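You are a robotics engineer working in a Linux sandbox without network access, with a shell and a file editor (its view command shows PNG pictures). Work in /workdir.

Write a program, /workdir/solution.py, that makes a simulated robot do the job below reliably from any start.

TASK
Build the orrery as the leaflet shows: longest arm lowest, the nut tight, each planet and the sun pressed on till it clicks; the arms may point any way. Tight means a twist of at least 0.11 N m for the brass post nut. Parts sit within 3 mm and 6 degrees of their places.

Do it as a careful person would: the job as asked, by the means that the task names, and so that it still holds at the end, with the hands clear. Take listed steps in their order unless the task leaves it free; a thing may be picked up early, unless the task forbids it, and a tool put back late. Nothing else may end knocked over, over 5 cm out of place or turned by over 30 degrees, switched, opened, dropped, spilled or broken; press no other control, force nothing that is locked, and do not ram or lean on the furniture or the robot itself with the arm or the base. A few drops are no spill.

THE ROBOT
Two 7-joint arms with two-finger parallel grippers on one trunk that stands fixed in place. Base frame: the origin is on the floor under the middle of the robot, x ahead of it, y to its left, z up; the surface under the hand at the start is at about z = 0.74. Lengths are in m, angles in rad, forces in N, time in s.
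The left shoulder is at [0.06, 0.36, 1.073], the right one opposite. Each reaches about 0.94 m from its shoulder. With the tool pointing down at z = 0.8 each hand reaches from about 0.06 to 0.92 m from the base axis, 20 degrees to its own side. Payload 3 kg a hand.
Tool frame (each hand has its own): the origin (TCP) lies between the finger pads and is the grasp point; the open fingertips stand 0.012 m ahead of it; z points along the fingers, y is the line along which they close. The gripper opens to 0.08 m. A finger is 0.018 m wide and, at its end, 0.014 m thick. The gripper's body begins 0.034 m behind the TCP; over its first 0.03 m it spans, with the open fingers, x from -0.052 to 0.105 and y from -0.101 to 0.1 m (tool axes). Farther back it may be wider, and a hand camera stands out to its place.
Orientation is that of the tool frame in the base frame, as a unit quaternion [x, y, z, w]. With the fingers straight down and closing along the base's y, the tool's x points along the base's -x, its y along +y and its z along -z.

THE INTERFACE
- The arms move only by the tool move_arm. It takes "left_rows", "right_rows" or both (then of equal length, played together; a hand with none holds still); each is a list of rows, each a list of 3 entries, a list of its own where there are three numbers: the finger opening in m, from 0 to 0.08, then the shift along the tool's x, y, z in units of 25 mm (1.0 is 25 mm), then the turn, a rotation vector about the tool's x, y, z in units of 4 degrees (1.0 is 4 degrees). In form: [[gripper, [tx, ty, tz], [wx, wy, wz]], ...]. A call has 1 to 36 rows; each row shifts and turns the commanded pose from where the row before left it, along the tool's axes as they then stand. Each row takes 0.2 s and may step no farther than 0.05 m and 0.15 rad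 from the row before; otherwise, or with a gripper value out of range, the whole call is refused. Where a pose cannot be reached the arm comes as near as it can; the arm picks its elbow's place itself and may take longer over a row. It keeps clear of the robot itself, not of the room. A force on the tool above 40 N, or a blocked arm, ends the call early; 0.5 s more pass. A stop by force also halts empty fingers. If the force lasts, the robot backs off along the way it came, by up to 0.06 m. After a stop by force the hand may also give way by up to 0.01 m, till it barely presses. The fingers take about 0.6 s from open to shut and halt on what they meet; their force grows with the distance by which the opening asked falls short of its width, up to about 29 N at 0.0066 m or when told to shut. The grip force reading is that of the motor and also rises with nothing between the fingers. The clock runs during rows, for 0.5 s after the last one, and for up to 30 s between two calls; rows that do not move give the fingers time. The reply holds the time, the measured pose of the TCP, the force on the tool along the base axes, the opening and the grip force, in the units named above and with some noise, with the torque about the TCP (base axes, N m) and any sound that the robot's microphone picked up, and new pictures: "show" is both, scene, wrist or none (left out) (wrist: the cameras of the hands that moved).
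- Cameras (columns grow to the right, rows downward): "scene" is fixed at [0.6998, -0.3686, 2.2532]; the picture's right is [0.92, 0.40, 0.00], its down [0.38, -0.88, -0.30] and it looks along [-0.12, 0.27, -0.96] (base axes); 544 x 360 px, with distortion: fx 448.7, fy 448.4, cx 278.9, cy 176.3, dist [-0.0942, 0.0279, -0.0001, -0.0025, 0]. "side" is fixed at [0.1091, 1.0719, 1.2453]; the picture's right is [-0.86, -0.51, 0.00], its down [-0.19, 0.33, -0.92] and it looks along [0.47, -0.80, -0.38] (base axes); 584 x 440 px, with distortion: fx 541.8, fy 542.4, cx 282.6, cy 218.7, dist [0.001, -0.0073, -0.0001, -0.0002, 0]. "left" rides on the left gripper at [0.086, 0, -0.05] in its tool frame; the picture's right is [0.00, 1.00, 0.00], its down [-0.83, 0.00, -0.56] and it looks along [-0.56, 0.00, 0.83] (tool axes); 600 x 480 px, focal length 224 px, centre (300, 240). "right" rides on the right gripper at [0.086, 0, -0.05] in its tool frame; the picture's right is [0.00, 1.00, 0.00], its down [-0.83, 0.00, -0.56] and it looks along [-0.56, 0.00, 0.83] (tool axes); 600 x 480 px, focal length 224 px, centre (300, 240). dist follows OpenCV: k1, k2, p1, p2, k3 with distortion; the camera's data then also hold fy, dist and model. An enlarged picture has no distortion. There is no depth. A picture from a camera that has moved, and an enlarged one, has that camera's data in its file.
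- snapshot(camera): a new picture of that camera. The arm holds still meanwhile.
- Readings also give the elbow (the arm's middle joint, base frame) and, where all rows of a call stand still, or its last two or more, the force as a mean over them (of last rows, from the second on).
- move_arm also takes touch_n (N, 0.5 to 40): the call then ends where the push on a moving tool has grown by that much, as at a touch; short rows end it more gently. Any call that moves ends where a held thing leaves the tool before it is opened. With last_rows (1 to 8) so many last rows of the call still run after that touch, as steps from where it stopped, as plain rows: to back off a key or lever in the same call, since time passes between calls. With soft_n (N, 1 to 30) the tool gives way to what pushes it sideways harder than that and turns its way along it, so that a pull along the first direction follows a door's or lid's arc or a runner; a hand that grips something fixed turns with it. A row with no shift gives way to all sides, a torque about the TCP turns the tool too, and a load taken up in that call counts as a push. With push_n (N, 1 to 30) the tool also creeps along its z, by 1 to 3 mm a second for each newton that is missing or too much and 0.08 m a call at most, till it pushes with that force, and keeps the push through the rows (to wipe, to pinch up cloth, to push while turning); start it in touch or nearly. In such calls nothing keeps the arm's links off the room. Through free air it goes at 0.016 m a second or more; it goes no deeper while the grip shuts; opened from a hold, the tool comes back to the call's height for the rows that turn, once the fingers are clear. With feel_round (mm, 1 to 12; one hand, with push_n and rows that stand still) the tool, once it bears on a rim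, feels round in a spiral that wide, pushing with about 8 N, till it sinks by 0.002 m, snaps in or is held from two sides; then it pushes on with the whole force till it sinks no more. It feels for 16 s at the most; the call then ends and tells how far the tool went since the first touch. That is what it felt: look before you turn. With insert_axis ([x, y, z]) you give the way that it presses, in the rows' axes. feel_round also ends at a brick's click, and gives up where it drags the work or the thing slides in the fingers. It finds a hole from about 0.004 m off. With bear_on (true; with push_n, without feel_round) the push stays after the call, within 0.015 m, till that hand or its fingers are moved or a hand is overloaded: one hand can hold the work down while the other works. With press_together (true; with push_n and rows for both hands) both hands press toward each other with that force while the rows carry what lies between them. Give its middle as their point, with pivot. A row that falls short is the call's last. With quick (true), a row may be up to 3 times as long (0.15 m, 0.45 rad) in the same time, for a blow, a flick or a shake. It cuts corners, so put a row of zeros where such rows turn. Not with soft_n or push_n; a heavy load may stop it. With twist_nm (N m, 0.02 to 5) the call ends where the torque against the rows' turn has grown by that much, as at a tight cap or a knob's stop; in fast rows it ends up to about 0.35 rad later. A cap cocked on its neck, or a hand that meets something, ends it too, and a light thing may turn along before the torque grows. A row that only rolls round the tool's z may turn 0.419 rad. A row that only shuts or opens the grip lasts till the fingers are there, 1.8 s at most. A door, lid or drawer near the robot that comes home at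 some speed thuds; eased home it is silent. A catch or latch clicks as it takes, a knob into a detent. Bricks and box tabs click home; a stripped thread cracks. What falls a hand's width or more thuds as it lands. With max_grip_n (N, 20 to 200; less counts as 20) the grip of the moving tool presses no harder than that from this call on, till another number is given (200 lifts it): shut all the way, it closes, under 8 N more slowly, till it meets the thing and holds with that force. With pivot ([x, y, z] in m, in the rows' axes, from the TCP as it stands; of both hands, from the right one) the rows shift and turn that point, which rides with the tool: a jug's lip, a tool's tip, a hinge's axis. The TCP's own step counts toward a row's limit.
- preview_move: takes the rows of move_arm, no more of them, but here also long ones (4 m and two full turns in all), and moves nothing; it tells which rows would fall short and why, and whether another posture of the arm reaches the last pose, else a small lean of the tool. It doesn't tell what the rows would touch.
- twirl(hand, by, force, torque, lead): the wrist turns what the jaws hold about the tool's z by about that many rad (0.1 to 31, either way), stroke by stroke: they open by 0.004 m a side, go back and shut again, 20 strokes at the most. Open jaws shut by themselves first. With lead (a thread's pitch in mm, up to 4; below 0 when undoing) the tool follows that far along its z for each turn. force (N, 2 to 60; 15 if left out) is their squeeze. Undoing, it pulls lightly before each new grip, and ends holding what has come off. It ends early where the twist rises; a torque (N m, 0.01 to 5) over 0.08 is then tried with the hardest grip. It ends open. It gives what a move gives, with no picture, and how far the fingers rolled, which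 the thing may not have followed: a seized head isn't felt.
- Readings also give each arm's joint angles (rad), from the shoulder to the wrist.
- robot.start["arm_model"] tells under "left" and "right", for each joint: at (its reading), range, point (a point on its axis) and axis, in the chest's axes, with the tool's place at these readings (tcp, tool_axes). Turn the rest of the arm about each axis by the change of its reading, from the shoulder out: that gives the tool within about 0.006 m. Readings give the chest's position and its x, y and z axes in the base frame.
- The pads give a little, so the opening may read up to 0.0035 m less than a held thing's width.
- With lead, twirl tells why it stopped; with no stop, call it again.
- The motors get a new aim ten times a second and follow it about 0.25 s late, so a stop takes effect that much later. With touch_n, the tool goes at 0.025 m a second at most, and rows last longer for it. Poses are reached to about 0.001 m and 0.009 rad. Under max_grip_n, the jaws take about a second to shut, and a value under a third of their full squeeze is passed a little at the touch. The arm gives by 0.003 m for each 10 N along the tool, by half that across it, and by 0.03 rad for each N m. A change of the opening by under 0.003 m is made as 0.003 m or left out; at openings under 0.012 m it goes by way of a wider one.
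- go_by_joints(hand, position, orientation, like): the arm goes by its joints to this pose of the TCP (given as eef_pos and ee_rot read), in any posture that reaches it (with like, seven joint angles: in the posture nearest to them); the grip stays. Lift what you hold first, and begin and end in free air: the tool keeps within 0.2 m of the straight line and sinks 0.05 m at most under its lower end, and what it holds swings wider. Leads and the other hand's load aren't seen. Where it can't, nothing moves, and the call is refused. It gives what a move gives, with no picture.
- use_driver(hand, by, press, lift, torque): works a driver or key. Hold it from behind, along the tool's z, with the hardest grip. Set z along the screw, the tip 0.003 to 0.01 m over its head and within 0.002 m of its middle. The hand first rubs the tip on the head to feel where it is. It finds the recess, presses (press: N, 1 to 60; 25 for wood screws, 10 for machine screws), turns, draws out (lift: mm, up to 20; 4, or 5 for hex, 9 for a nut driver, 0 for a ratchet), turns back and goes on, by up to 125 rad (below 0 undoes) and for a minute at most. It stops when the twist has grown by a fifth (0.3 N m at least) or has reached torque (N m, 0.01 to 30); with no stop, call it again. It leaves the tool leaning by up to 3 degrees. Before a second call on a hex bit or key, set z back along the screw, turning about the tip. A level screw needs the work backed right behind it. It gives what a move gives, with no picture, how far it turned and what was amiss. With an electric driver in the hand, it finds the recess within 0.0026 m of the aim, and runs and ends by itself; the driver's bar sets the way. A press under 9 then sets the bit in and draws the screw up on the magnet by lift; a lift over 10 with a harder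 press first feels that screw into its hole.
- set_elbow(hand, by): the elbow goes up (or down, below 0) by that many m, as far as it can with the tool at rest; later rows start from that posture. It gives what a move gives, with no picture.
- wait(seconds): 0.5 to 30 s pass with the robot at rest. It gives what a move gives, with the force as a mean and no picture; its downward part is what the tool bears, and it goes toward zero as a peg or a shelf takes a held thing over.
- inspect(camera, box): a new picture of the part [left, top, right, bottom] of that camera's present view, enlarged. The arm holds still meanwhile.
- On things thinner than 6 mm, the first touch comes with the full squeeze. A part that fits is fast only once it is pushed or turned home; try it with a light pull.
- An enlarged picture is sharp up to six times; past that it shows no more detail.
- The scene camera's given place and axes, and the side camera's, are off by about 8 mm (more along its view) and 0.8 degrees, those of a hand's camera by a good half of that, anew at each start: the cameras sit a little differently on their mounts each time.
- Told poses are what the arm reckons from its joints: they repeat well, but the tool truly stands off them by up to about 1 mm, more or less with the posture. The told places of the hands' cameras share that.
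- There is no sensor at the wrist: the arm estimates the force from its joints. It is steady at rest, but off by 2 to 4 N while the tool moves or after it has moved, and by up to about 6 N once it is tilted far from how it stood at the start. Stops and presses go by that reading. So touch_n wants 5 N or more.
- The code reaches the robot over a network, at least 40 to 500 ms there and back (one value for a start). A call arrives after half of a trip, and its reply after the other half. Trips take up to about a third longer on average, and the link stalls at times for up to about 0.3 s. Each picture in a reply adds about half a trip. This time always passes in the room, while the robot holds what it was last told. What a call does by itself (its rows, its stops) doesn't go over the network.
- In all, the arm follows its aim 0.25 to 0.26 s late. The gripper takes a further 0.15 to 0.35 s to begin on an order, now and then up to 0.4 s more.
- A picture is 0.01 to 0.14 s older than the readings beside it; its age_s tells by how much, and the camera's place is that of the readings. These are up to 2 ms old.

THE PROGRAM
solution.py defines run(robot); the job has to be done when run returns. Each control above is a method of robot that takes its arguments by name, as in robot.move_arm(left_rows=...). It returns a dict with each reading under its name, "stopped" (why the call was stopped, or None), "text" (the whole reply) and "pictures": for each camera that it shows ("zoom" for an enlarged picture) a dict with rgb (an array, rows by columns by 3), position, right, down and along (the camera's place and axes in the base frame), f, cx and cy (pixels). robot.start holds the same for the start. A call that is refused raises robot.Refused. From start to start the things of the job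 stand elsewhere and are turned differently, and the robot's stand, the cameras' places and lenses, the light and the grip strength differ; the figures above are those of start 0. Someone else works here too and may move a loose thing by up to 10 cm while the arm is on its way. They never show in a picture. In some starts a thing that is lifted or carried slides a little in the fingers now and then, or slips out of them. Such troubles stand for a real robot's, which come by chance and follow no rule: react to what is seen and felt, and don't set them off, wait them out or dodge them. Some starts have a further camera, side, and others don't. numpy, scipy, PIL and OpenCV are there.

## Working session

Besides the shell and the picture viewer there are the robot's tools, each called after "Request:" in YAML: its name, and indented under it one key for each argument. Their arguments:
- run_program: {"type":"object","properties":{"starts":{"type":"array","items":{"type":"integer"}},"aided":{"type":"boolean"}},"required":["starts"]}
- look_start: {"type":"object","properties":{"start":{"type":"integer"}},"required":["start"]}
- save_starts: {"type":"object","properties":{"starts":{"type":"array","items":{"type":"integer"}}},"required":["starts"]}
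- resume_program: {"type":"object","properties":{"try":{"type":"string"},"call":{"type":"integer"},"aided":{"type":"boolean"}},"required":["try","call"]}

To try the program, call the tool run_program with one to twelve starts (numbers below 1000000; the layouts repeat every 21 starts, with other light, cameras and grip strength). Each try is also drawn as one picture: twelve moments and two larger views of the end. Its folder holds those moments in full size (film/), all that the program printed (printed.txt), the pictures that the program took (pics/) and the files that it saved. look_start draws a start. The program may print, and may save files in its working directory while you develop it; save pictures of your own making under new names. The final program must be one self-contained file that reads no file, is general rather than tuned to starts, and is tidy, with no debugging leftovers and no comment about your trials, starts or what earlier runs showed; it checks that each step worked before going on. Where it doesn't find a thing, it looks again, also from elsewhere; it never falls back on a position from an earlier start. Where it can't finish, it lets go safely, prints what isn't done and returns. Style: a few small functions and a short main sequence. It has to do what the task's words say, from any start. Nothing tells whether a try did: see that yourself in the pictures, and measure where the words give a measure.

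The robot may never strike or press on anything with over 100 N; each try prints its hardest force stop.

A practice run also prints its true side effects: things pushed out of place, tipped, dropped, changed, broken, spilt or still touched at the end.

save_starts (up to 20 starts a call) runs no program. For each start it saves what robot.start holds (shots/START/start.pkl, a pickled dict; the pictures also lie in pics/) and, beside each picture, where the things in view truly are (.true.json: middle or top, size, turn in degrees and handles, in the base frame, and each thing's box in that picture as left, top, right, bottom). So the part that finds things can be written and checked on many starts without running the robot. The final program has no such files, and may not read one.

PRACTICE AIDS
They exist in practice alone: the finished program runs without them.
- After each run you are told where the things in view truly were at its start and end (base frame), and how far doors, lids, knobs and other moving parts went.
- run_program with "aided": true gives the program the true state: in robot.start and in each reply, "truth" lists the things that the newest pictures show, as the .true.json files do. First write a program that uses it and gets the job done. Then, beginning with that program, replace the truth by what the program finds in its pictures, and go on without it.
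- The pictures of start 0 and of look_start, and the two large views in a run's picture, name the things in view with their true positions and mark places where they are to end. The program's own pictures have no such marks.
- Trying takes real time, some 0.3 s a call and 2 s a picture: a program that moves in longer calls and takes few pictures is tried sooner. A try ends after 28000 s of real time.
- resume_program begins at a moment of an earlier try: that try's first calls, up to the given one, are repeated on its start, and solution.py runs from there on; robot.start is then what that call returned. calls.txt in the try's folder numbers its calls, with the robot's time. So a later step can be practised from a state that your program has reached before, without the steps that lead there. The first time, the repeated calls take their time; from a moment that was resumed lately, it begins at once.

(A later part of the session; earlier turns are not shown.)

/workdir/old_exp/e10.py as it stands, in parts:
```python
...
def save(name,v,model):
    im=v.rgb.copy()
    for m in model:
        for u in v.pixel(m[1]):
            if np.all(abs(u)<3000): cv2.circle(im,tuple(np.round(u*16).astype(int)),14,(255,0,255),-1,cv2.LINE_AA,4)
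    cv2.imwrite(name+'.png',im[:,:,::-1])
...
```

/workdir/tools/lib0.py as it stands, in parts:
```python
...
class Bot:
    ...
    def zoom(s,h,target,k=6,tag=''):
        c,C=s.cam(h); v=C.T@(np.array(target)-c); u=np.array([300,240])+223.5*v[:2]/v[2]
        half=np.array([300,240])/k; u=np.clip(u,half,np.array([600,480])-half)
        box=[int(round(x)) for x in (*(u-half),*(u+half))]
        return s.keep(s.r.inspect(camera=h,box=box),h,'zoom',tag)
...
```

View /workdir/view/ends68.png

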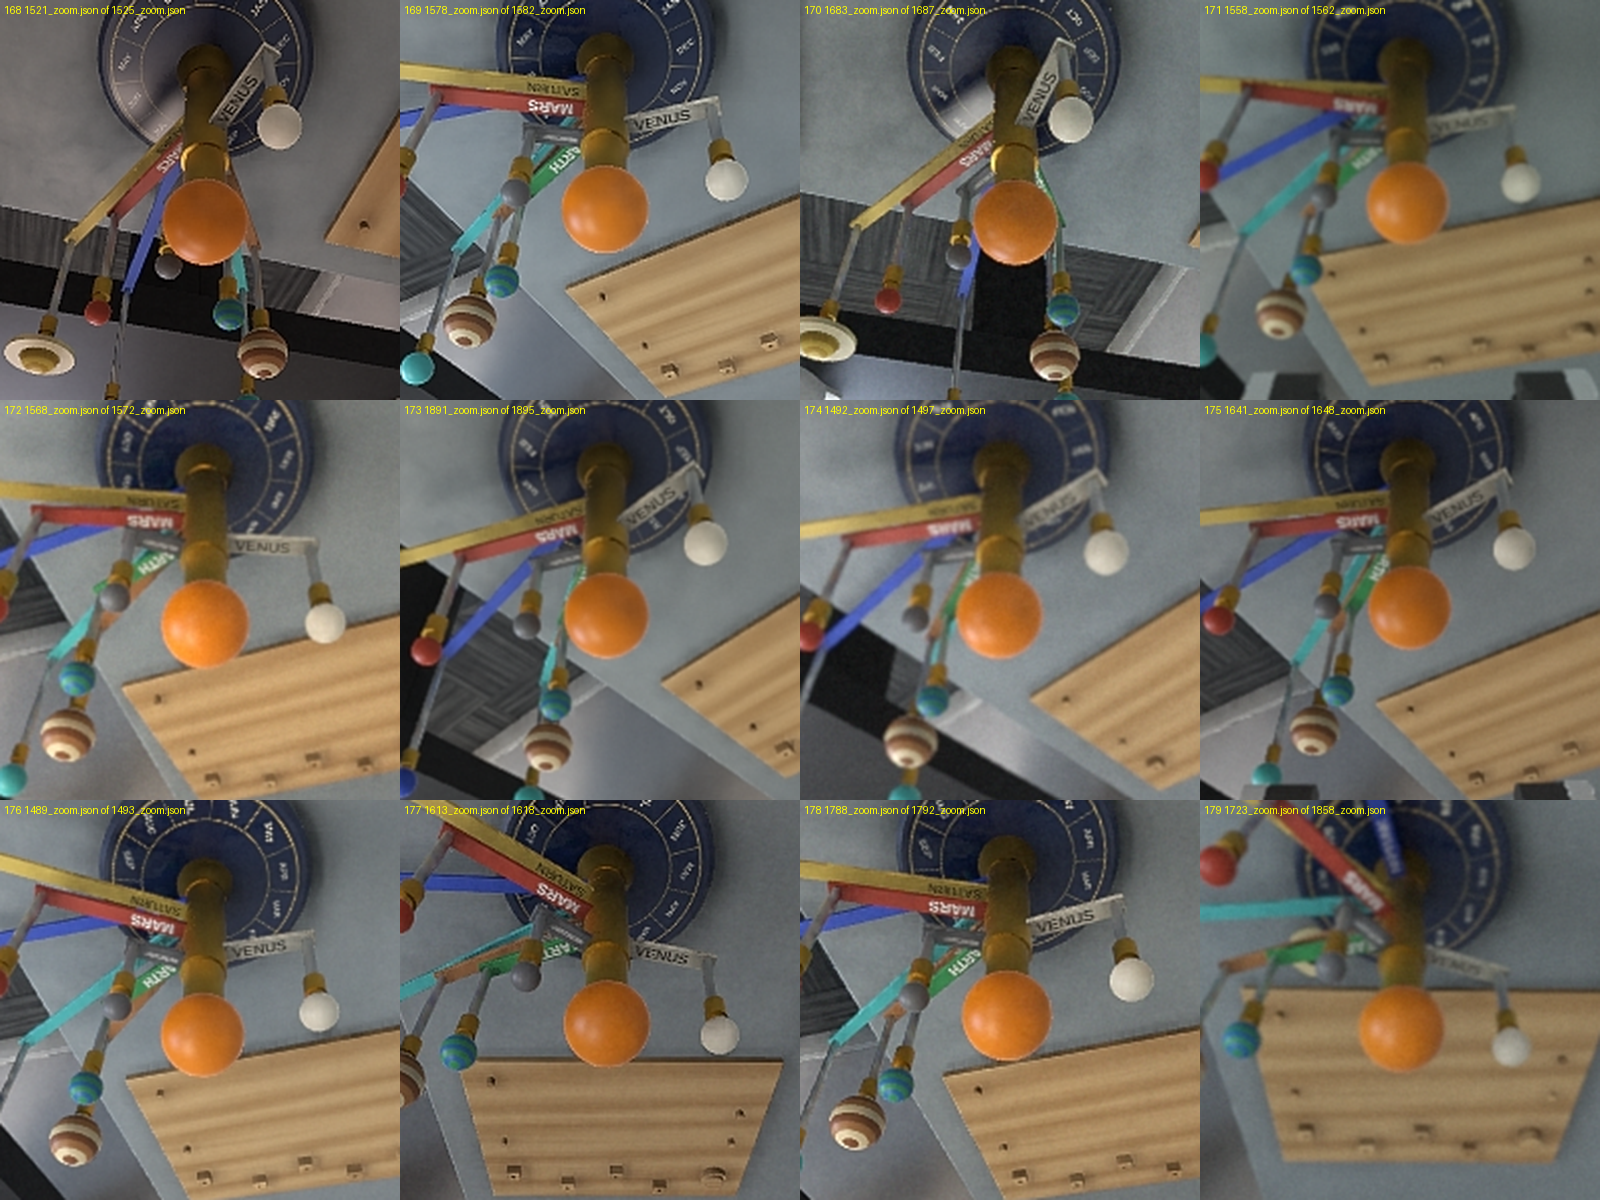

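```bash
cd /workdir; cp solution.py old_src/068/solution_tidy.py; sed -n 1,168p src/70_steps.py
```

```text
# ---------------------------------------------------------------- taking and setting down

def pick(world, hand, part, goal, opening):
    """Comes down over the part, takes it, draws it from under the arms if need be, and lifts it."""
    width, slide = pinched(part, goal[None], opening)[0], way_out(world, part)
    hand.other.park()
    hand.grip(opening)
    hand.travel(shifted(goal, HOVER * UP))
    hand.move(goal, touch_n=9)
    if place(hand.pose)[2] < place(goal)[2] + 0.003:
        hand.grip(0)
    if not max(width - 0.007, 0.002) < hand.width < width + 0.004:
        hand.grip(opening)
        hand.move(shifted(goal, HOVER * UP))
        raise Failed(f"the fingers did not get the {part.name}")
    grasp = inv(hand.pose) @ part.pose
    hand.held, hand.grasp, part.clicked = part, shifted(grasp, -place(inv(hand.pose) @ goal) * [0, 1, 0]), False
    on_post = norm(place(part.pose)[:2] - place(world.stand.pose)[:2]) < 0.008
    rise = max(HOVER, on_post * (TABLE_Z + POST_HEIGHT + 0.01 - place(part.pose)[2]))
    for step in [SKIM * UP, slide] * int(slide.any()) + [rise * UP]:
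        if hand.move(shifted(hand.aim, step), touch_n=12):
            hand.move(shifted(hand.aim, (place(goal) - place(hand.aim)) * UP), touch_n=9)
            hand.let_go()
            raise Failed(f"the {part.name} is caught")


def poise(hand, start):
    """Comes down to the start of a stroke with shut fingers; tells whether it got there."""
    hand.other.park()
    hand.grip(0)
    hand.travel(shifted(start, HOVER * UP))
    return not hand.move(start, touch_n=9)


def nudge(world, part):
    """Pushes a part on the table a little way into the open."""
    plan = place(part.pose)[2] < TABLE_Z + 0.04 and plan_nudge(world, part)
    if not plan:
        raise NoWay(f"no hand gets at the {part.name}")
    hand, start, end = plan
    if poise(hand, start):
        hand.move(end, 0.015, touch_n=9)
        hand.move(start, 0.04)
    hand.move(shifted(start, HOVER * UP))
    part.pose = shifted(part.pose, 0.015 * unit(place(end) - place(start)))


def swivel(world, arm, by):
    """Pushes an arm round the post by so many degrees, and those above it go along; tells whether there was a way to."""
    plan = plan_swivel(world, arm, by)
    if plan:
        hand, arc = plan
        if poise(hand, arc[0]):
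            hand.play(arc[1:], touch_n=9)
            hand.move(world.round_post(-np.sign(by) * np.degrees(0.006 / socket_top(arm)[0])) @ hand.aim, 0.02)
            for part in world.riders(arm):
                part.pose = world.round_post(by) @ part.pose
        hand.move(shifted(hand.aim, HOVER * UP), 0.05)
        review(world)
    return bool(plan)


def uncover(world, part):
    """Swivels the fan of arms off a part that lies under it or close by, farther after setbacks; tells whether it did."""
    lowest = world.parts[ORDER[0]]
    way = carried(inv(lowest.pose), place(part.pose))
    side, apart = np.copysign(1, way[1]), abs(heading(way))
    if not lowest.fitted or norm(way[:2]) > 0.27 or apart > 110:
        return False
    wishes = [wish for wish in (80 + 20 * min(world.setbacks // 2, 2), 80, 65, 50, -60) if apart + 12 < abs(wish)]
    return any(swivel(world, lowest, side * (apart - wish)) for wish in dict.fromkeys(wishes))


def align(world):
    """Swivels back the arms that have turned away from where both hands get at them."""
    for arm in (world.parts[name] for name in ORDER[:len(PLANETS)] if world.parts[name].fitted):
        for _ in range(3):
            off = heading((inv(arm.pose) @ world.seat(arm))[:3, 0])
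            if abs(off) < (20 if world.setbacks < 2 else 8) or not any(swivel(world, arm, by) for by in (off, off / 2)):
                break


def fetch(world, part, plans):
    """Finds the part and picks it up so that one of the plans works; gives the hand."""
    for _ in range(4):
        find(world, part)
        choice = choose_pick(world, part, plans)
        if choice:
            pick(world, choice[0], part, *choice[1:])
            return choice[0]
        if not uncover(world, part):
            nudge(world, part)
    raise NoWay(f"no hand can pick up the {part.name}")


def lay_down(world, hand):
    """Sets the held part down on a free spot."""
    hand.other.park()
    plan = plan_rest(world, hand, hand.held, hand.grasp)
    if not plan:
        raise NoWay(f"there is no place to set the {hand.held.name} down")
    hand.travel(shifted(plan[0], HOVER * UP))
    hand.move(plan[0], touch_n=9)
    hand.let_go()


def clear_site(world):
    """Moves aside the loose parts that the parts to come would shut in or knock against."""
    for part in (world.parts[name] for name in ORDER):
        ghosts, built = world.ghosts(part), [thing for thing in world.things() if thing.fitted or thing.name not in ORDER]
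        if part.fitted or part.pose is None or not ghosts:
            continue
        gap = gaps_at(shifted(part.pose, np.arange(0, 0.13, 0.005)[:, None] * UP), part.beads, ghosts, 0.12).min()
        if gap < 0.008 or gap < 0.12 and not picks(world, part, built + ghosts):
            with suppress(NoWay):
                lay_down(world, fetch(world, part, [plan_rest]))
                find(world, part)


# ---------------------------------------------------------------- putting together

def show_hole(world, hand):
    """Looks at the held sun from three sides till its hole is seen; if it is not, it lies under a finger."""
    sun = hand.held
    for yaw, pitch in ((0, None), (90, -90), (-90, 0)):
        if pitch is not None:
            x, y, z, turned = grid([0.2, 0.12], [0.2, 0.1, 0.3], [0.2, 0.25, 0.3], [0, 15, -15])
            spots = np.column_stack([world.corner[0] + x, hand.sign * y, TABLE_Z + z])
            hand.other.park()
            hand.travel_to_one(hand.roomy(pose(spots, tool(hand.sign * yaw + turned, pitch + 0 * z))))
            hand.other.face(place(sun.pose), 10, 0.17, yaw=90 * hand.sign)
        T = find_hole(sun, (hand if pitch is None else hand.other).look(place(sun.pose), 0.08))
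        if T is not None:
            hand.grasp = pose(place(hand.grasp), axes(inv(hand.pose) @ T))
            return
    hand.grasp = pose(place(hand.grasp), spin(90, [1, 0, 0]))


def find_held(part, views, others):
    """The held part's pose: about as it was thought to be, unless one turned in the fingers fits clearly better."""
    if part.kind == "planet":
        midway = shifted(part.pose, -place(inv(views[0].tool) @ part.pose)[1] * views[0].tool[:3, 1])
        return find_peg(part.at(midway), views, others, held=True)[0]
    grip, evidence = handle(part)[0], Evidence(part, views, others)
    swings = [spin(np.arange(-180, 180, 6) * (part.kind != "sun"), views[0].tool[:3, 1])]
    swings += [spin(np.arange(-15, 15, 0.7), part.pose[:3, 1])] * (part.kind == "arm")
    seeds = [pose(carried(part.pose, grip) - R @ axes(part.pose) @ grip, R @ axes(part.pose)) for R in swings]
    fits = []
    for T, bonus in ((part.pose, 0.05), (best_fit(part, views, evidence, [part.pose[None], *seeds], grip, others)[0], 0)):
        T = locate(Patch(part.at(T), np.zeros(3), spread=(2, 2, 2)), views, others, 2)
        T, mark = polish(Patch(part.at(T), grip), views, evidence, others, 0.001)
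        fits.append((mark + bonus, T))
    return max(fits, key=lambda fit: fit[0])[1]


def find_both(world, part, base, views, others):
    """Finds the held part and what it goes onto, making the cameras agree on the clearer one; gives the latter's match."""
    if base.thing is not world.stand:
        match = register(base, views, others + [part], world.anchor)
        part.pose = find_held(part, views, others + [base.thing])
        return match
    part.pose = find_held(part, views, others + [base.thing])
    register(Patch(part, np.zeros(3), 0.05, (2, 2, 2, 0.5, 0.5, 0.5)), views, others + [base.thing], part.pose)
    base.thing.pose = locate(replace(base, thing=base.thing.at(world.anchor)), views, others + [part], 1)
    return refine([base], views, others + [part], 0.0005)[1]


def watch(world, hand, afresh=False):
```

```bash
cd /workdir; sed -n 1,158p src/60_planning.py
```

```text
# ---------------------------------------------------------------- planning

def handle(part):
    """Where the fingers take a part, in its own frame, and how wide it is there."""
    if part.kind == "arm":
        return part.solids[-1].centre, 2 * part.solids[-1].half[0]
    return 0.021 * UP * (part.kind == "nut"), 2 * part.bounds.half[0]


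def handles(part):
    """The handle, then the other places at which a nut or an arm can be taken; each with whether that is end to end."""
    point, width = handle(part)
    others = [(height * UP, width, False) for height in (0.011, 0.03, 0.002) if part.kind == "nut"]
    if part.kind == "arm":
        others = [(point - down * UP, 0.006, False) for down in np.arange(0.018, point[2] - 0.014, 0.014)]
        others.append((part.solids[0].centre, HUB_HEIGHT, True))
    return [(point, width, False), *others]


def pinched(part, poses, opening):
    """How wide the part is in the path of the closing fingers, in each of the tool's poses."""
    beads = part.beads[norm(carried(part.pose, part.beads[:, :3]) - place(poses[0]), axis=1) < 0.05]
    x, y, z, r = np.moveaxis(beads_at(inv(poses) @ part.pose, beads), -1, 0)
    met = (abs(x) < 0.009 + 0.7 * r) & (z < 0.0116 + 0.7 * r) & (abs(y) - r < opening / 2)
    return 2 * ((abs(y) + r) * met).max(-1)


def grips(world, part, point, width, endwise, opening, fine):
    """Tool poses in which the fingers can close on that point of the part without scraping the floor, and their costs."""
    centre, bar, pole = carried(part.pose, point), part.pose[:3, 0], axis(part.pose)
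    yaws, pitches, rolls = grid(np.arange(0, 360, 5 if fine else 15), np.arange(-63, 46, 9) if fine else np.arange(-33, 34, 11),
                                [0, -9, 9] if fine and part.kind in ("planet", "sun") else [0])
    R = tool(yaws + heading(pole if abs(pole[2]) < 0.7 else bar), pitches) @ spin(rolls, [1, 0, 0])
    if part.kind not in ("planet", "sun"):
        along = (R[..., 1] @ pole)[:, None] * pole
        square = unit(along if endwise else R[..., 1] - along)
        R = (swing(R[..., 1], square) @ R)[angle(R[..., 1], square) < 14.5]
    k, aside = grid(np.arange(len(R)), np.linspace(-0.006, 0.006, 7) if fine else [0])
    R, centres = R[k], centre + aside[:, None] * R[k, :, 0]
    across = np.linspace(width / 2, opening / 2 + 0.016, 4)
    tips = carried(pose(centres, R), np.column_stack(grid([-0.009, 0.009], [*across, *-across], [0.0116])))
    lift = np.maximum((world.floor(tips) + 0.0013 - tips[..., 2]).max(1), 0.0025)
    poses = pose(centres + lift[:, None] * UP, R)
    (x, y, z), (beside, _, ahead) = (pole @ R).T, carried(inv(poses), centre).T
    costs = abs(np.degrees(np.arctan2(-x, -z)) - LEANS[part.kind]) / 20 + 6 * abs(y) + lift / 0.005 + abs(aside) / 0.002
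    if part.kind == "arm":
        costs += (90 - abs(90 - angle(R[..., 1], bar))) / 15
    good = np.flatnonzero((abs(beside) < 0.007) & (ahead < (0.012 if part.kind == "ring" else 0.0105)))
    good = good[pinched(part, poses[good], opening) < width + 0.002] if len(good) else good
    return poses[good], costs[good] + 300 * norm(point - handle(part)[0])


def way_out(world, part):
    """The shortest slide that takes the part from under the arms on the post, nil as a rule; None if there is none."""
    others, rises = world.things(part), np.arange(0.008, 0.13, 0.005)[:, None] * UP
    arms = [thing for thing in others if thing.kind == "arm" and thing.fitted]
    if gaps_at(shifted(part.pose, rises), part.beads, arms).min() > 0.002:
        return np.zeros(3)
    lengths, ways = grid([0.02, 0.04, 0.06, 0.09, 0.13], YAWS)
    for slide in lengths[:, None] * toward(ways):
        along = shifted(part.pose, np.linspace(0 * slide, slide, 26) + SKIM * UP)
        if gaps_at(shifted(part.pose, slide + rises), part.beads, arms).min() > 0.006:
            if gaps_at(along, part.beads, others).min() > 0.0005:
                return slide
    return None


def picks(world, part, things, fine=False):
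    """The ways to pick the part up from among the things, as hand, pose and opening; the best first."""
    found, others, slide = [], [thing for thing in things if thing is not part], way_out(world, part)
    if slide is None:
        return []
    for grip, (spare, penalty) in product(handles(part)[:None if fine else 1], [(0.016, 0), (0.009, 2)][fine:]):
        opening = grip[1] + spare
        poses, costs = grips(world, part, *grip, opening, fine)
        margin = gaps_at(shifted(poses, 0.005 * UP), gripper(opening).beads, others, 0.006)
        costs = costs + penalty + (0.006 - margin) / 0.001 + world.jitter(len(costs))
        best = np.argsort(np.where(margin > 0, costs, np.inf))[:min(400, (margin > 0).sum())]
        for rank, hand in enumerate(world.nearest_hands(place(part.pose)) if len(best) else []):
            gaps = hand.check_way(poses[best], HOVER * UP, opening, things + hand.other.parked, 0.0003)[1]
            for start, way in ((SKIM * UP, slide), (SKIM * UP + slide, HOVER * UP)) * int(slide.any()):
                gaps = np.minimum(gaps, hand.check_way(shifted(poses[best], start), way, opening, others, 0.0003)[1])
            found += [(costs[k] + 0.3 * rank, hand, poses[k], opening) for k in best[gaps > 0.0003]]
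    return [choice[1:] for choice in sorted(found, key=lambda choice: choice[0])]


def choose_pick(world, part, plans):
    """The best way to pick the part up that lets the first plan work, or else the next; None if there is none."""
    for fine in (False, True):
        choices = picks(world, part, world.things(), fine)
        for plan in plans:
            tried = set()
            for hand, T, opening in choices:
                grasp = inv(T) @ part.pose
                sort = hand, *np.round(6 * axes(grasp)[:, 0 if part.kind == "arm" else 2]), round(6 * grasp[0, 2])
                if sort not in tried and len(tried) < 24 and plan(world, hand, part, grasp):
                    return hand, T, opening
                tried.add(sort)
    return None


def plan_stroke(world, part, way):
    """The hand and the first and last pose of the best stroke with which shut fingers push the part that way; else None."""
    others, middle, radius = world.things(part), carried(part.pose, part.solids[0].centre), part.solids[0].half[0]
    turned, pitches, lows, aside, back = grid(YAWS[::3], [-58, -44, -22, 0, 22, 44], [0.002, 0.011],
                                              [0, -0.006, 0.006], [0.019, 0.032])
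    R = tool(heading(way) + turned, pitches)
    heights = world.floor(middle[None]) + lows + abs(R[:, 2]) @ [0.009, 0, 0.0116]
    middles = pose(middle * [1, 1, 0] + heights[:, None] * UP + aside[:, None] * np.cross(UP, unit(way)), R)
    starts, ends = shifted(middles, -(radius + back)[:, None] * unit(way)), shifted(middles, way - (radius + 0.012) * unit(way))
    costs = 100 * lows + 80 * abs(aside) + 20 * back + abs(pitches) / 40 + turned % 90 / 45 + world.jitter(len(R))
    costs[gaps_at(middles, gripper(0).beads, [part]) > -0.002] = np.inf
    for T in (starts, ends):
        costs += 0.002 / np.maximum(gaps_at(T, gripper(0).beads, others + [part] * (T is starts)) - 0.001, 1e-9)
    for k, hand in product(np.array_split(np.argsort(costs)[:min((costs < 100).sum(), 90)], 3), world.nearest_hands(middle)):
        if len(k):
            gaps = np.minimum(hand.check_way(starts[k], HOVER * UP, 0, world.things() + hand.other.parked, 0.001)[1],
                              hand.check_way(ends[k], place(starts[k]) - place(ends[k]), 0, others, 0.001)[1])
            for best in k[gaps > 0.001]:
                return hand, starts[best], ends[best]
    return None


def plan_nudge(world, part):
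    """The stroke that pushes the part farthest into the open, with the most ways to pick it up; None if there is none."""
    others, options = world.things(part), []
    fixed, radii = [thing for thing in others if thing.fitted or thing.name not in ORDER], np.array([0.015, 0.03, 0.06, 0.1])
    for way in toward(YAWS):
        path = shifted(part.pose, np.arange(0.005, 0.046, 0.005)[:, None] * way + 0.003 * UP)
        free = np.cumprod((gaps_at(path, part.beads, fixed) > -0.002) & (place(path)[:, 0] > world.corner[0] + 0.03)).sum()
        stroke = free > 2 and plan_stroke(world, part, 0.005 * free * way)
        if stroke:
            funnel = np.column_stack([place(path[free - 1]) + radii[:, None] * UP, radii])[:, None]
            room, ways = (clearance(funnel, others, 0.0) / radii).sum(), picks(world, part.at(path[free - 1]), others)
            options.append((10 * room + min(len(ways), 30) + (1 + world.setbacks) * world.random.random(), stroke))
    return max(options, key=lambda option: option[0])[1] if options else None


def plan_swivel(world, arm, by):
    """The hand and the arc on which its shut fingers push an arm round the post by so many degrees; None if there is none."""
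    moving, top, options = world.riders(arm), carried(arm.pose, socket_top(arm)), []
    pushed, fixed = [p for p in moving if p.name in arm.name], world.things(*moving)
    sweep, loose = world.round_post(np.linspace(0, by, 60)), [t for t in fixed if not t.fitted and t is not world.stand]
    if min(gaps_at(sweep @ part.pose, part.beads, loose).min() for part in moving) < 0.002:
        return None
    backs = -np.sign(by) * np.degrees(np.arange(0, 0.06, 0.001) / socket_top(arm)[0])
    for turned, pitch in product((0, 90, 180, -90), (0, 20, -20, 40, -40)):
        middle = pose(top + 0.004 * UP, tool(heading(arm.pose[:3, 0]) + turned, pitch))
        gaps = gaps_at(world.round_post(backs) @ middle, gripper(0).beads, pushed)
        touch, start = backs[(gaps > 0).argmax()], backs[(gaps > 0.008).argmax()]
        arc, rest = world.round_post(np.linspace(start, by + touch, 30)) @ middle, [p for p in moving if p not in pushed]
        beside = gaps_at(world.round_post(touch)[None] @ middle, gripper(0).beads, rest)[0]
        for hand in world.hands if beside > 0.002 else []:
            q, gaps = hand.check_way(arc[::-4], HOVER * UP, 0, fixed + hand.other.parked, 0.002)
            gap = min(gaps.min(), beside, hand.check_way(arc[:1], HOVER * UP, 0, world.things(), 0.002)[1][0])
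            if gap > 0.002 and abs(np.diff(q, axis=0)).max() < 0.8:
                options.append((0.01 / gap + abs(pitch) / 40 + 0.5 * (turned % 180 > 0) + world.jitter(1)[0], hand, arc))
    return min(options, key=lambda option: option[0])[1:] if options else None
```

```bash
cd /workdir; sed -n 58,290p src/50_world.py
```

```text
    def joint(self, part):
        name = part.name.split()[0]
        if part.kind == "arm":
            height = COLLAR_HEIGHT + HUB_HEIGHT * list(PLANETS).index(name)
            return Joint(self.stand, pose(height * UP, spin(PLANETS[name][-1])), np.zeros(3), POST_HEIGHT - height)
        if part.kind == "planet":
            arm, tip = self.parts[name + " arm"], -(part.solids[0].half[0] + PEG_LENGTH) * UP
            return Joint(arm, pose(socket_top(arm) - tip - PIN_LENGTH * UP), tip, PIN_LENGTH)
        if part.kind == "nut":
            return Joint(self.stand, pose(SHOULDER_HEIGHT * UP), np.zeros(3), POST_HEIGHT - SHOULDER_HEIGHT)
        if part.kind == "sun":
            return Joint(self.parts["nut"], pose((NUT_HEIGHT + SUN_FLAT) * UP), -SUN_FLAT * UP, NUT_PIN_HEIGHT - NUT_HEIGHT)
        return Joint(self.parts["saturn"], pose(0.001 * UP), np.zeros(3), 0.01)

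    def seat(self, part):
        """The pose that a part has in the finished orrery, but for a turn about its own axis."""
        joint = self.joint(part)
        return joint.base.pose @ joint.seat

    def mouth(self, part):
        """The point at which a part first meets what it goes onto."""
        joint = self.joint(part)
        return carried(self.seat(part), joint.tip + joint.depth * UP)

    def planned(self, part):
        """The pose that a part is to have, once all below it is on."""
        return part.pose if part.fitted or part is self.stand else self.planned(self.joint(part).base) @ self.joint(part).seat

    def under_arms(self, points):
        """Whether the points lie in the part of the table over which most arms are to stand."""
        way = (points - place(self.stand.pose))[..., :2]
        return (norm(way, axis=-1) < 0.27) & (way[..., 0] < 0.04 - 0.6 * abs(way[..., 1]))

    def round_post(self, degrees):
        """The shifts of a pose that swivel it round the post."""
        return self.stand.pose @ pose(np.zeros(3), spin(degrees)) @ inv(self.stand.pose)

    def riders(self, arm):
        """An arm on the post with all that swivels along: the arms above it and their planets."""
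        names = list(PLANETS)[ORDER.index(arm.name):]
        return [part for part in self.parts.values() if part.fitted and part.name.split()[0] in names]

    def ghosts(self, before=None):
        """The parts that are still to go on, up to a given one, in their places; the arms give or take a few degrees."""
        parts = [self.parts[name] for name in ORDER[:ORDER.index(before.name) if before else None]]
        return [part.at(self.planned(part) @ pose(np.zeros(3), spin(turned))) for part in parts if not part.fitted
                for turned in ((-4, 4) if part.kind == "arm" else (0,))]


def socket_top(arm):
    return arm.solids[-1].centre + SOCKET_HEIGHT / 2 * UP


def find_border(views, first, second, inward):
    """Of the lines on the table between these points, the one with the greatest rise in lightness inward."""
    lines, score = np.linspace(first, second, 60, axis=1), 0
    for view in views:
        inner, outer = view.pixel(lines + inward), view.pixel(lines - inward)
        rise = (sample(view.tone, inner) - sample(view.tone, outer)).sum(-1)
        score += np.median(rise * view.inside(inner) * view.inside(outer), axis=1)
    return lines[cv2.blur(score[:, None], (1, 5)).argmax(), 0]


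def measure_room(world, views):
    """Finds the table's front edge and the wall beside it."""
    steps = np.arange(0, 0.4, 0.002)[:, None]
    starts = [0.2, -0.4, TABLE_Z] + steps * [1, 0, 0]
    front = find_border(views, starts, starts + [0, 0.8, 0], np.array([0.005, 0, 0]))[0]
    starts = [front + 0.03, -0.8, TABLE_Z] + steps * [0, 1, 0]
    wall = find_border(views[1:], starts, starts + [0.45, 0, 0], np.array([0, -0.008, 0]))[1] + 0.012
    world.corner, world.room = np.array([front, wall, TABLE_Z]), make_room(front, wall)


def find_cast(world, view):
    """Takes the camera's colour cast from the bare table."""
    pixels = view.pixel(world.corner + np.column_stack(grid(np.arange(0.02, 0.35, 0.01), np.arange(0.05, 1.2, 0.01), [0])))
    shades = sample(view.shades, pixels[view.inside(pixels)])[:, :2]
    view.hand.cast = np.median(shades[norm(shades - [-0.06, 0.03], axis=1) < 0.15], 0)


def look_at(world, point, span, elevation=90, distance=0.41, **wishes):
    """A picture of the point, by the nearer hand if it is free and can take it, else by the other."""
    for hand in world.nearest_hands(point):
        if not hand.held:
            with suppress(NoWay):
                if norm(place(hand.other.pose)[:2] - point[:2]) < 0.3:
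                    hand.other.park()
                hand.face(point, elevation, distance, **wishes)
                return hand.look(point, span)
    raise NoWay(f"no camera gets a view of {np.round(point, 3)}")


def survey(world, span):
    """Pictures from above that cover the table's working part."""
    views, across = [], np.arange(1.16, 0.1, -0.45 * span)
    for k, y in enumerate(across):
        for x in np.arange(0.28 * span, 0.56, 0.66 * span)[::(-1) ** k]:
            with suppress(NoWay):
                views.append(look_at(world, world.corner + [x, y, 0], span))
    return views


def find_props(world, views):
    """Finds the trays, the leaflet and the cloth, each in its part of the table."""
    ranges = [([0.1, 0.8], [0.35, 1.2]), ([0.1, 0.15], [0.35, 0.55]), ([0.25, 0.45], [0.55, 0.9]), ([0.05, 1.2], [0.4, 1.55])]
    for thing, (low, high) in zip(world.props, ranges):
        thing.pose = search_prop(thing, views, world.corner[:2] + low, world.corner[:2] + high)
    if any(thing.pose is None for thing in world.props[:3]):
        raise Failed("the trays and the leaflet are not all in view")


def find_stand(world, views):
    """Finds the stand near the point that one of the pictures was taken of; tells whether it is there."""
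    found = [(*find_dial(view, view.point * [1, 1, 0] + (TABLE_Z + DIAL_HEIGHT) * UP, 0.16), view) for view in views]
    dial, match, view = max(found, key=lambda each: each[1])
    if match > 0.5:
        world.stand.pose = pose(view.on_level(view.pixel(dial), TABLE_Z + DIAL_HEIGHT) - DIAL_HEIGHT * UP)
    return match > 0.5


def find_parts(world, views, parts):
    """Looks for these parts afresh all over the table, the large ones first."""
    for part in parts:
        part.pose = None
    for part in sorted(parts, key=lambda p: -norm(p.bounds.half) if p.kind != "nut" else -0.026):
        T, mark = search(world, part, views, world.corner + [-0.03, 0.01, 0], world.corner + [0.68, 1.35, 0])
        part.pose = T if mark > LIKELY else None


def take_stock(world):
    """Measures the room, sets the cameras right and finds all that lies on the table."""
    for hand in world.hands:
        hand.travel(hand.home)
    first = [hand.look(place(hand.pose), 1.0) for hand in world.hands]
    measure_room(world, first)
    world.unseen.append(Thing("unseen", "unseen", [block([world.corner[0] + 0.43, -1, 0], [2, 2, 1.02])], np.eye(4)))
    for view in first:
        find_cast(world, view)
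    views = survey(world, 0.44 - 0.06 * world.setbacks)
    find_props(world, views)
    if not find_stand(world, views):
        raise Failed("the stand is not in view")
    for hand in world.hands:
        calibrate(hand, world.stand)
    for view in first + views:
        view.remount(view.hand.mount)
    measure_room(world, first)
    find_props(world, views)
    world.unseen = []
    find_parts(world, views, world.loose())


def two_looks(world, point, span, *elevations):
    """Close pictures of a point from two sides, or from one where there is no second."""
    views = [look_at(world, point, span, elevations[0], 0.17 + 0.4 * span)]
    with suppress(NoWay):
        views.append(look_at(world, point, span, elevations[1], 0.17 + 0.4 * span, unlike=views[0].eye))
    return views


def look_closely(world, part):
    """Measures a loose part, and takes the wall to be no nearer than that; tells whether it is about where it was."""
    views = two_looks(world, carried(part.pose, part.bounds.centre), 2 * norm(part.bounds.half) + 0.06, 45, 60)
    anchor = carried(part.pose, part.solids[0].centre)
    T, mark = search(world, part, views, anchor - 0.022, anchor + 0.022)
    if part.kind == "planet" and mark > LIKELY:
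        T, mark = find_peg(part.at(T), views, world.covers(part), held=False)
    if mark > SURE:
        part.pose = pose(place(T), axes(part.pose)) if part.kind == "sun" else T
        world.room = make_room(world.corner[0], min(world.corner[1], (beads_at(T, part.beads) @ [0, 1, 0, -1]).min()))
    return mark > SURE


def find(world, part):
    """Finds a loose part: where it was last, round about there, all over the table, and at last with all the others."""
    last = None if part.pose is None else place(part.pose)
    if last is not None and look_closely(world, part):
        return
    for span in (None, 0.44, 0.26)[last is None:]:
        part.pose, part.shunned = None, []
        if span:
            views = survey(world, span)
        else:
            spot = np.append(last[:2], TABLE_Z)
            views = [look_at(world, spot, 0.5)]
            views.append(look_at(world, spot, 0.5, 60, unlike=views[0].eye))
        for _ in range(3):
            find_parts(world, views, world.loose() if span == 0.26 else [part])
            if part.pose is None:
                break
            if look_closely(world, part):
                return
            part.shunned.append(carried(part.pose, part.solids[0].centre))
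    part.pose, part.shunned = None, []
    raise Missing(f"the {part.name} is nowhere to be seen")


def measure_arm(world, arm, views, most):
    """Measures how an arm on the post points; it may have swivelled by at most so many degrees, and leans as the lowest does."""
    planet, turns, fits = world.parts[arm.name.split()[0]], np.arange(-most, most, 0.5), []
    on_top = [replace(planet.solids[0], centre=place(world.joint(planet).seat))] if planet.clicked or planet.fitted else []
    whole, lowest = Thing(arm.name, "arm", arm.solids + on_top), world.parts[ORDER[0]]
    droop = spin(DROOP, toward(heading(lowest.pose[:3, 0]) + 90 + turns * (arm is lowest)))
    seeds = pose(place(world.seat(arm)) + 0.0013 * UP, droop @ spin(heading(arm.pose[:3, 0]) + turns))
    evidence, others = Evidence(whole, views), world.covers(arm, planet)
    scores = evidence.score(seeds)
    for k in {scores.argmax(), (scores - abs(turns) / 80).argmax()}:
        patch = Patch(whole.at(seeds[k]), np.zeros(3), spread=(0.3, 0.3, 0.15, 0.3, 0.3, 2))
        T, mark = polish(patch, views, evidence, others, 0.005)
        fits.append((mark - 0.1 * min(abs(turns[k]) / 20, 1), T))
    mark, arm.pose = max(fits, key=lambda fit: fit[0])


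def review(world):
    """Measures from above where the stand is now and how the arms on it point; till then the hands keep well over it."""
    world.unseen = [Thing("unseen", "unseen", [drum(-1, 0.17, 0.33)], world.stand.pose)]
    try:
        for elevation in (90, 70, 60):
            view = look_at(world, carried(world.stand.pose, 0.1 * UP), 0.54, elevation, 0.3)
            if find_stand(world, [view]):
                break
        else:
            raise Missing("the stand is nowhere to be seen")
    finally:
        world.unseen = []
    for part in (world.parts[name] for name in ORDER if world.parts[name].fitted):
        if part.kind == "arm":
            measure_arm(world, part, [view], 180)
        else:
            part.pose = world.seat(part)
```

```bash
cd /workdir; cat tools/dry.py | head -50; ls tools; cat tools/rp.py | head -50; sed -n 1690,1790p runs/068_start179/calls.txt | tr '\n' ';' | cut -c1-2500
```

```text
"""dry.py RUN... : plans and travels each step of a finished run with the Fake robot (no pictures)"""
from fk import *
import core
def dry(run):
    w0=world(run,pic=None,verbose=False); states=w0.d['states']; out=[]
    for call in sorted(states):
        w=world(run,call,verbose=False); part=next((w.parts[n] for n in ORDER if not w.parts[n].fitted),None)
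        if part is None or part.pose is None: continue
        t=time.process_time(); stage='pick'; n0=w.robot.n
        try:
            plans=fit_plans(part,0); ch=choose_pick(w,part,plans+[plan_rest])
            if not ch: out.append(part.name+':NOPICK'); continue
            h,T,op=ch; h.grip(op); h.travel(shifted(T,HOVER*UP)); put(h,T,handle(part)[1]); h.held,h.grasp=part,inv(T)@part.pose; put(h,shifted(T,HOVER*UP))
            if part.kind=='sun': h.grasp=pose(place(h.grasp),spin(180,[1,0,0])@spin(20,[0,1,0]))
            stage='plan'; plan=plans[0](w,h,part,h.grasp)
            if not plan:
                out.append(part.name+':relay'); stage='rest'; lay_down(w,h); continue
            goal,hold=plan; above=shifted(goal,(w.joint(part).depth+LEAD_IN)*UP)
            if hold is None:
                stage='above'; h.other.park(); h.travel(above); stage='watch'; h.other.travel_to_one(watchpoints(w,h,part,goal,w.things()))
            else:
                stage='park'; ready=shifted(hold,-RETREAT*axis(hold)); h.park([t for q in np.linspace(h.other.joints,h.other.linkage.solve(ready[None])[0][0],8)[4:] for t in h.other.body(q)]); stage='rod'; h.other.grip(ROD_OPENING); h.other.travel(ready); stage='above'; h.travel(above)
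            put(h,goal); h.let_go(); stage='review'
            w.unseen=[Thing("unseen","unseen",[drum(-1,0.17,0.33)],w.stand.pose)]
            core.Hand.look=lambda s,p,span: type('V',(),dict(eye=carried(s.pose,CAMERA_AT)))
            look_at(w,carried(w.stand.pose,0.1*UP),0.54,90,0.3); w.unseen=[]; stage='two'
            v=two_looks(w,carried(w.seat(part),part.bounds.centre),2*norm(part.bounds.half)+0.06,25,35)
            out.append(f"{part.name[:3]}{'A'*(part.kind=='arm')} {w.robot.n-n0}c{'' if len(v)==2 else ' ONEVIEW'}")
        except Failed as e: out.append(f'{part.name}:FAIL@{stage} {e}')
    print(run,' | '.join(out),flush=True)
for run in sys.argv[1:]: dry(run)
brief.sh
build.sh
cal1.py
cal2.py
cal3.py
cal_left0.npy
col1.py
core.py
dead.py
det1.py
det2.py
dev.py
dry.py
dry0.py
e.py
fake.py
fk.py
geo1.py
geo2.py
gist.sh
grip1.py
head1.py
head2.py
head3.py
head4.py
held.py
hs.py
ik1.py
last.py
lib0.py
log.sh
mk.py
montage.py
ortho.py
pg.py
press.py
presses.py
py.sh
rl.py
rp.py
rv.py
rv2.py
saved.py
seats.py
show.py
shut.py
span.sh
stock.py
story.sh
sub.py
sv.py
t.py
t1.py
t2.py
t3.py
truth_table.py
vis0.py
wt.py
"""replay: R=Replay('39_1'); w=R.world(pic); v=R.view(w,pic)"""
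from sv import *
class Replay:
    def __init__(s,run):
        s.run=run; s.d=pickle.load(open(rundir(run)+'/log.pkl','rb')); s.files=[f for f in pics(run) if f.endswith('zoom.png')]; s.truth=s.d['truth']; s.files=s.files[-max(s.d['looks']):]
    def world(s,k):
        w=World(Stub(s.d['start'])); e=s.d['looks'][k]; d=e['state']
        for n,(T,f) in d['parts'].items(): w.parts[n].pose=None if T is None else np.array(T); w.parts[n].fitted=f
        for p,T in zip(w.props,d['props']): p.pose=T
        w.corner=np.array(d['corner']); w.room=make_room(*w.corner[:2]); w.unseen=[]; w.truth=s.truth
        for h in w.hands: h.mount,h.cast=np.array(d['mount'][h.side]),np.array(d['cast'][h.side])
        for side,name,grasp in e['held']:
            h=getattr(w,side); h.held,h.grasp=w.parts[name],grasp
        s.pose(w,k); return w
    def pose(s,w,k):
        e=s.d['looks'][k]; h=getattr(w,e['side']); (h.joints,h.width),(h.other.joints,h.other.width)=e['own'],e['other']
        for g in w.hands: g.pose=g.aim=g.linkage.forward(g.joints[None])[2][0]
        return h
    def view(s,w,k):
        h=s.pose(w,k); v=View(picture(s.files[k-1]),h,s.d['looks'][k]['point']); h.pose=h.aim=v.tool; return v
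def show(ims,cols,scale=1,labels=None): montage(ims,cols,'/workdir/view/a.png',scale,labels=labels)
1690 3312.8 s go_by_joints;1691 3314.8 s go_by_joints;1692 3316.9 s go_by_joints;1693 3317.0 s inspect;1694 3318.6 s go_by_joints;1695 3320.3 s go_by_joints;1696 3322.1 s go_by_joints;1697 3322.3 s inspect;1698 3344.4 s go_by_joints;1699 3345.4 s go_by_joints;1700 3345.7 s inspect;1701 3348.3 s go_by_joints;1702 3350.2 s go_by_joints;1703 3352.1 s go_by_joints;1704 3354.0 s go_by_joints;1705 3355.9 s go_by_joints;1706 3357.0 s go_by_joints;1707 3357.2 s inspect;1708 3376.4 s go_by_joints;1709 3378.4 s go_by_joints;1710 3380.3 s go_by_joints;1711 3382.3 s go_by_joints;1712 3383.4 s go_by_joints;1713 3383.6 s inspect;1714 3385.1 s go_by_joints;1715 3386.7 s go_by_joints;1716 3388.4 s go_by_joints;1717 3388.6 s inspect;1718 3411.0 s go_by_joints;1719 3412.0 s go_by_joints;1720 3412.2 s inspect;1721 3414.8 s go_by_joints;1722 3416.8 s go_by_joints;1723 3418.8 s go_by_joints;1724 3420.8 s go_by_joints;1725 3421.8 s go_by_joints;1726 3422.0 s inspect;1727 3444.6 s go_by_joints;1728 3446.7 s go_by_joints;1729 3448.7 s go_by_joints;1730 3448.9 s inspect;1731 3451.1 s go_by_joints;1732 3453.0 s go_by_joints;1733 3453.2 s inspect;1734 3473.6 s go_by_joints;1735 3475.2 s go_by_joints;1736 3475.3 s inspect;1737 3478.0 s go_by_joints;1738 3480.1 s go_by_joints;1739 3482.1 s go_by_joints;1740 3484.1 s go_by_joints;1741 3485.2 s go_by_joints;1742 3485.3 s inspect;1743 3506.7 s go_by_joints;1744 3508.7 s go_by_joints;1745 3510.8 s go_by_joints;1746 3512.8 s go_by_joints;1747 3514.0 s go_by_joints;1748 3514.2 s inspect;1749 3515.7 s go_by_joints;1750 3517.3 s go_by_joints;1751 3518.8 s go_by_joints;1752 3519.0 s inspect;1753 3540.3 s go_by_joints;1754 3541.3 s go_by_joints;1755 3541.5 s inspect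;1756 3544.0 s go_by_joints;1757 3546.0 s go_by_joints;1758 3548.0 s go_by_joints;1759 3550.0 s go_by_joints;1760 3551.9 s go_by_joints;1761 3553.0 s go_by_joints;1762 3553.2 s inspect;1763 3574.5 s go_by_joints;1764 3576.6 s go_by_joints;1765 3578.6 s go_by_joints;1766 3580.7 s go_by_joints;1767 3581.9 s go_by_joints;1768 3582.1 s inspect;1769 3583.7 s go_by_joints;1770 3585.7 s go_by_joints;1771 3587.8 s go_by_joints;1772 3589.8 s go_by_joints;1773 3591.9 s go_by_joints;1774 3592.1 s inspect;1775 3613.2 s go_by_joints;1776 3615.1 s go_by_joints;1777 3616.9 s go_by_joints;1778 3618.8 s go_by_joints;1779 3619.9 s go_by_joints;1780 3620.2 s inspect;1781 3621.7 s go_by_joints;1782 3623.8 s go_by_joints;1783 3625.9 s go_by_joints;1784 3626.1 s inspect;1785 3647.3 s go_by_joints;1786 364
```

```bash
cd /workdir; cat > tools/sheet2.py <<'E'
"""sheet2.py RUNDIR from to [step] [size]: contact sheet of the program's pictures"""
import sys,glob
from PIL import Image,ImageDraw
d,a,b=sys.argv[1],int(sys.argv[2]),int(sys.argv[3]); step=int(sys.argv[4]) if len(sys.argv)>4 else 1; S=int(sys.argv[5]) if len(sys.argv)>5 else 260
n=lambda f:int(f.split('/')[-1].split('_')[0])
fs=[f for f in sorted(glob.glob(f'/workdir/runs/{d}/pics/*.png'),key=n) if a<=n(f)<=b][::step]
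c=1560//S; out=Image.new('RGB',(c*S,S*((len(fs)+c-1)//c)))
for k,f in enumerate(fs):
    t=Image.open(f); s=S/max(t.size); t=t.resize((int(t.width*s),int(t.height*s)),Image.LANCZOS); ImageDraw.Draw(t).text((3,3),str(n(f)),fill='yellow'); out.paste(t,(k%c*S,k//c*S))
out.save('/workdir/view/sheet.png'); print(len(fs))
E
python3 tools/sheet2.py 068_start179 1590 1760 1 220
```

```text
31
```

View /workdir/view/sheet.png

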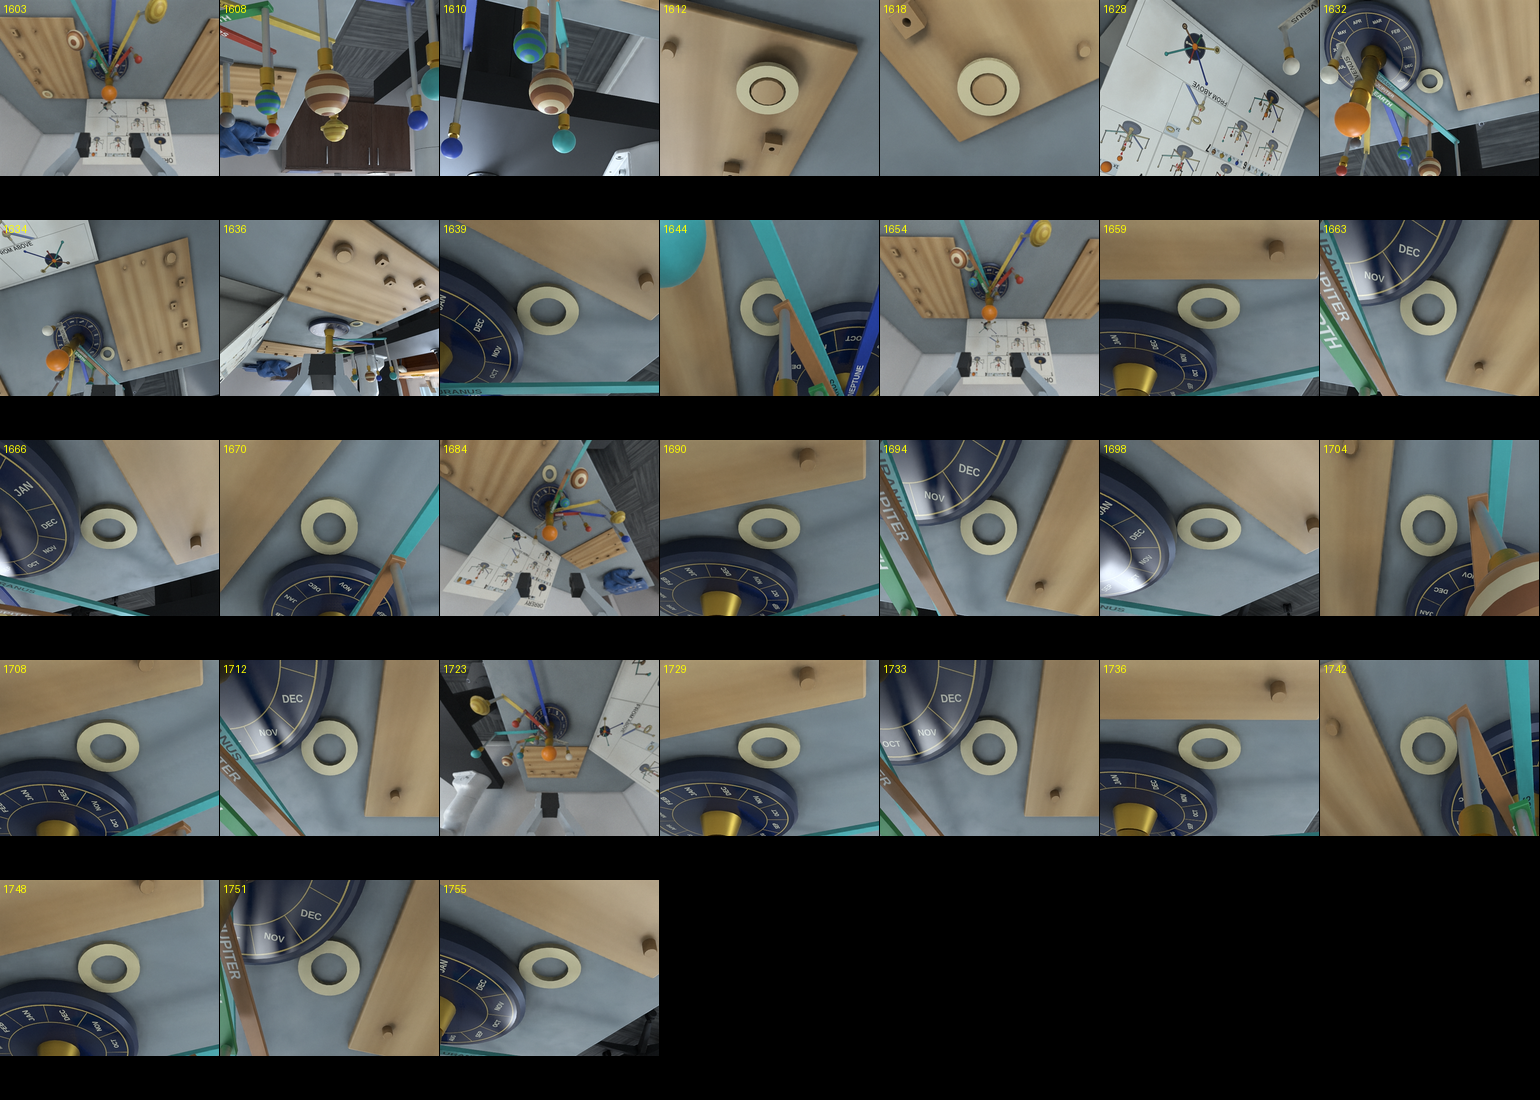

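```bash
cd /workdir; python3 - <<'E'
import glob,json,numpy as np
n=lambda f:int(f.split('/')[-1].split('_')[0])
fs=sorted(glob.glob('runs/068_start173/pics/*zoom.json'),key=n)
print([n(f) for f in fs][150:300])
E
python3 tools/sheet2.py 068_start173 880 1300 2 195
```

```text
[634, 635, 638, 639, 642, 643, 646, 647, 650, 651, 653, 654, 657, 658, 661, 662, 665, 666, 669, 670, 672, 673, 683, 685, 689, 692, 704, 706, 709, 712, 717, 727, 736, 746, 747, 750, 751, 754, 755, 779, 782, 785, 789, 794, 808, 815, 816, 819, 820, 823, 824, 828, 829, 832, 833, 861, 863, 868, 870, 873, 895, 900, 913, 914, 917, 918, 939, 941, 944, 949, 955, 973, 980, 993, 999, 1012, 1017, 1031, 1035, 1048, 1054, 1072, 1078, 1086, 1090, 1098, 1103, 1116, 1119, 1135, 1139, 1154, 1155, 1158, 1159, 1162, 1163, 1193, 1202, 1207, 1221, 1225, 1226, 1229, 1230, 1233, 1234, 1237, 1238, 1241, 1242, 1246, 1247, 1250, 1251, 1254, 1255, 1258, 1259, 1262, 1263, 1298, 1300, 1305, 1307, 1310, 1330, 1335, 1347, 1355, 1356, 1359, 1360, 1363, 1364, 1367, 1368, 1372, 1373, 1376, 1377, 1405, 1408, 1413, 1416, 1421, 1434, 1440, 1441, 1444]
32
```

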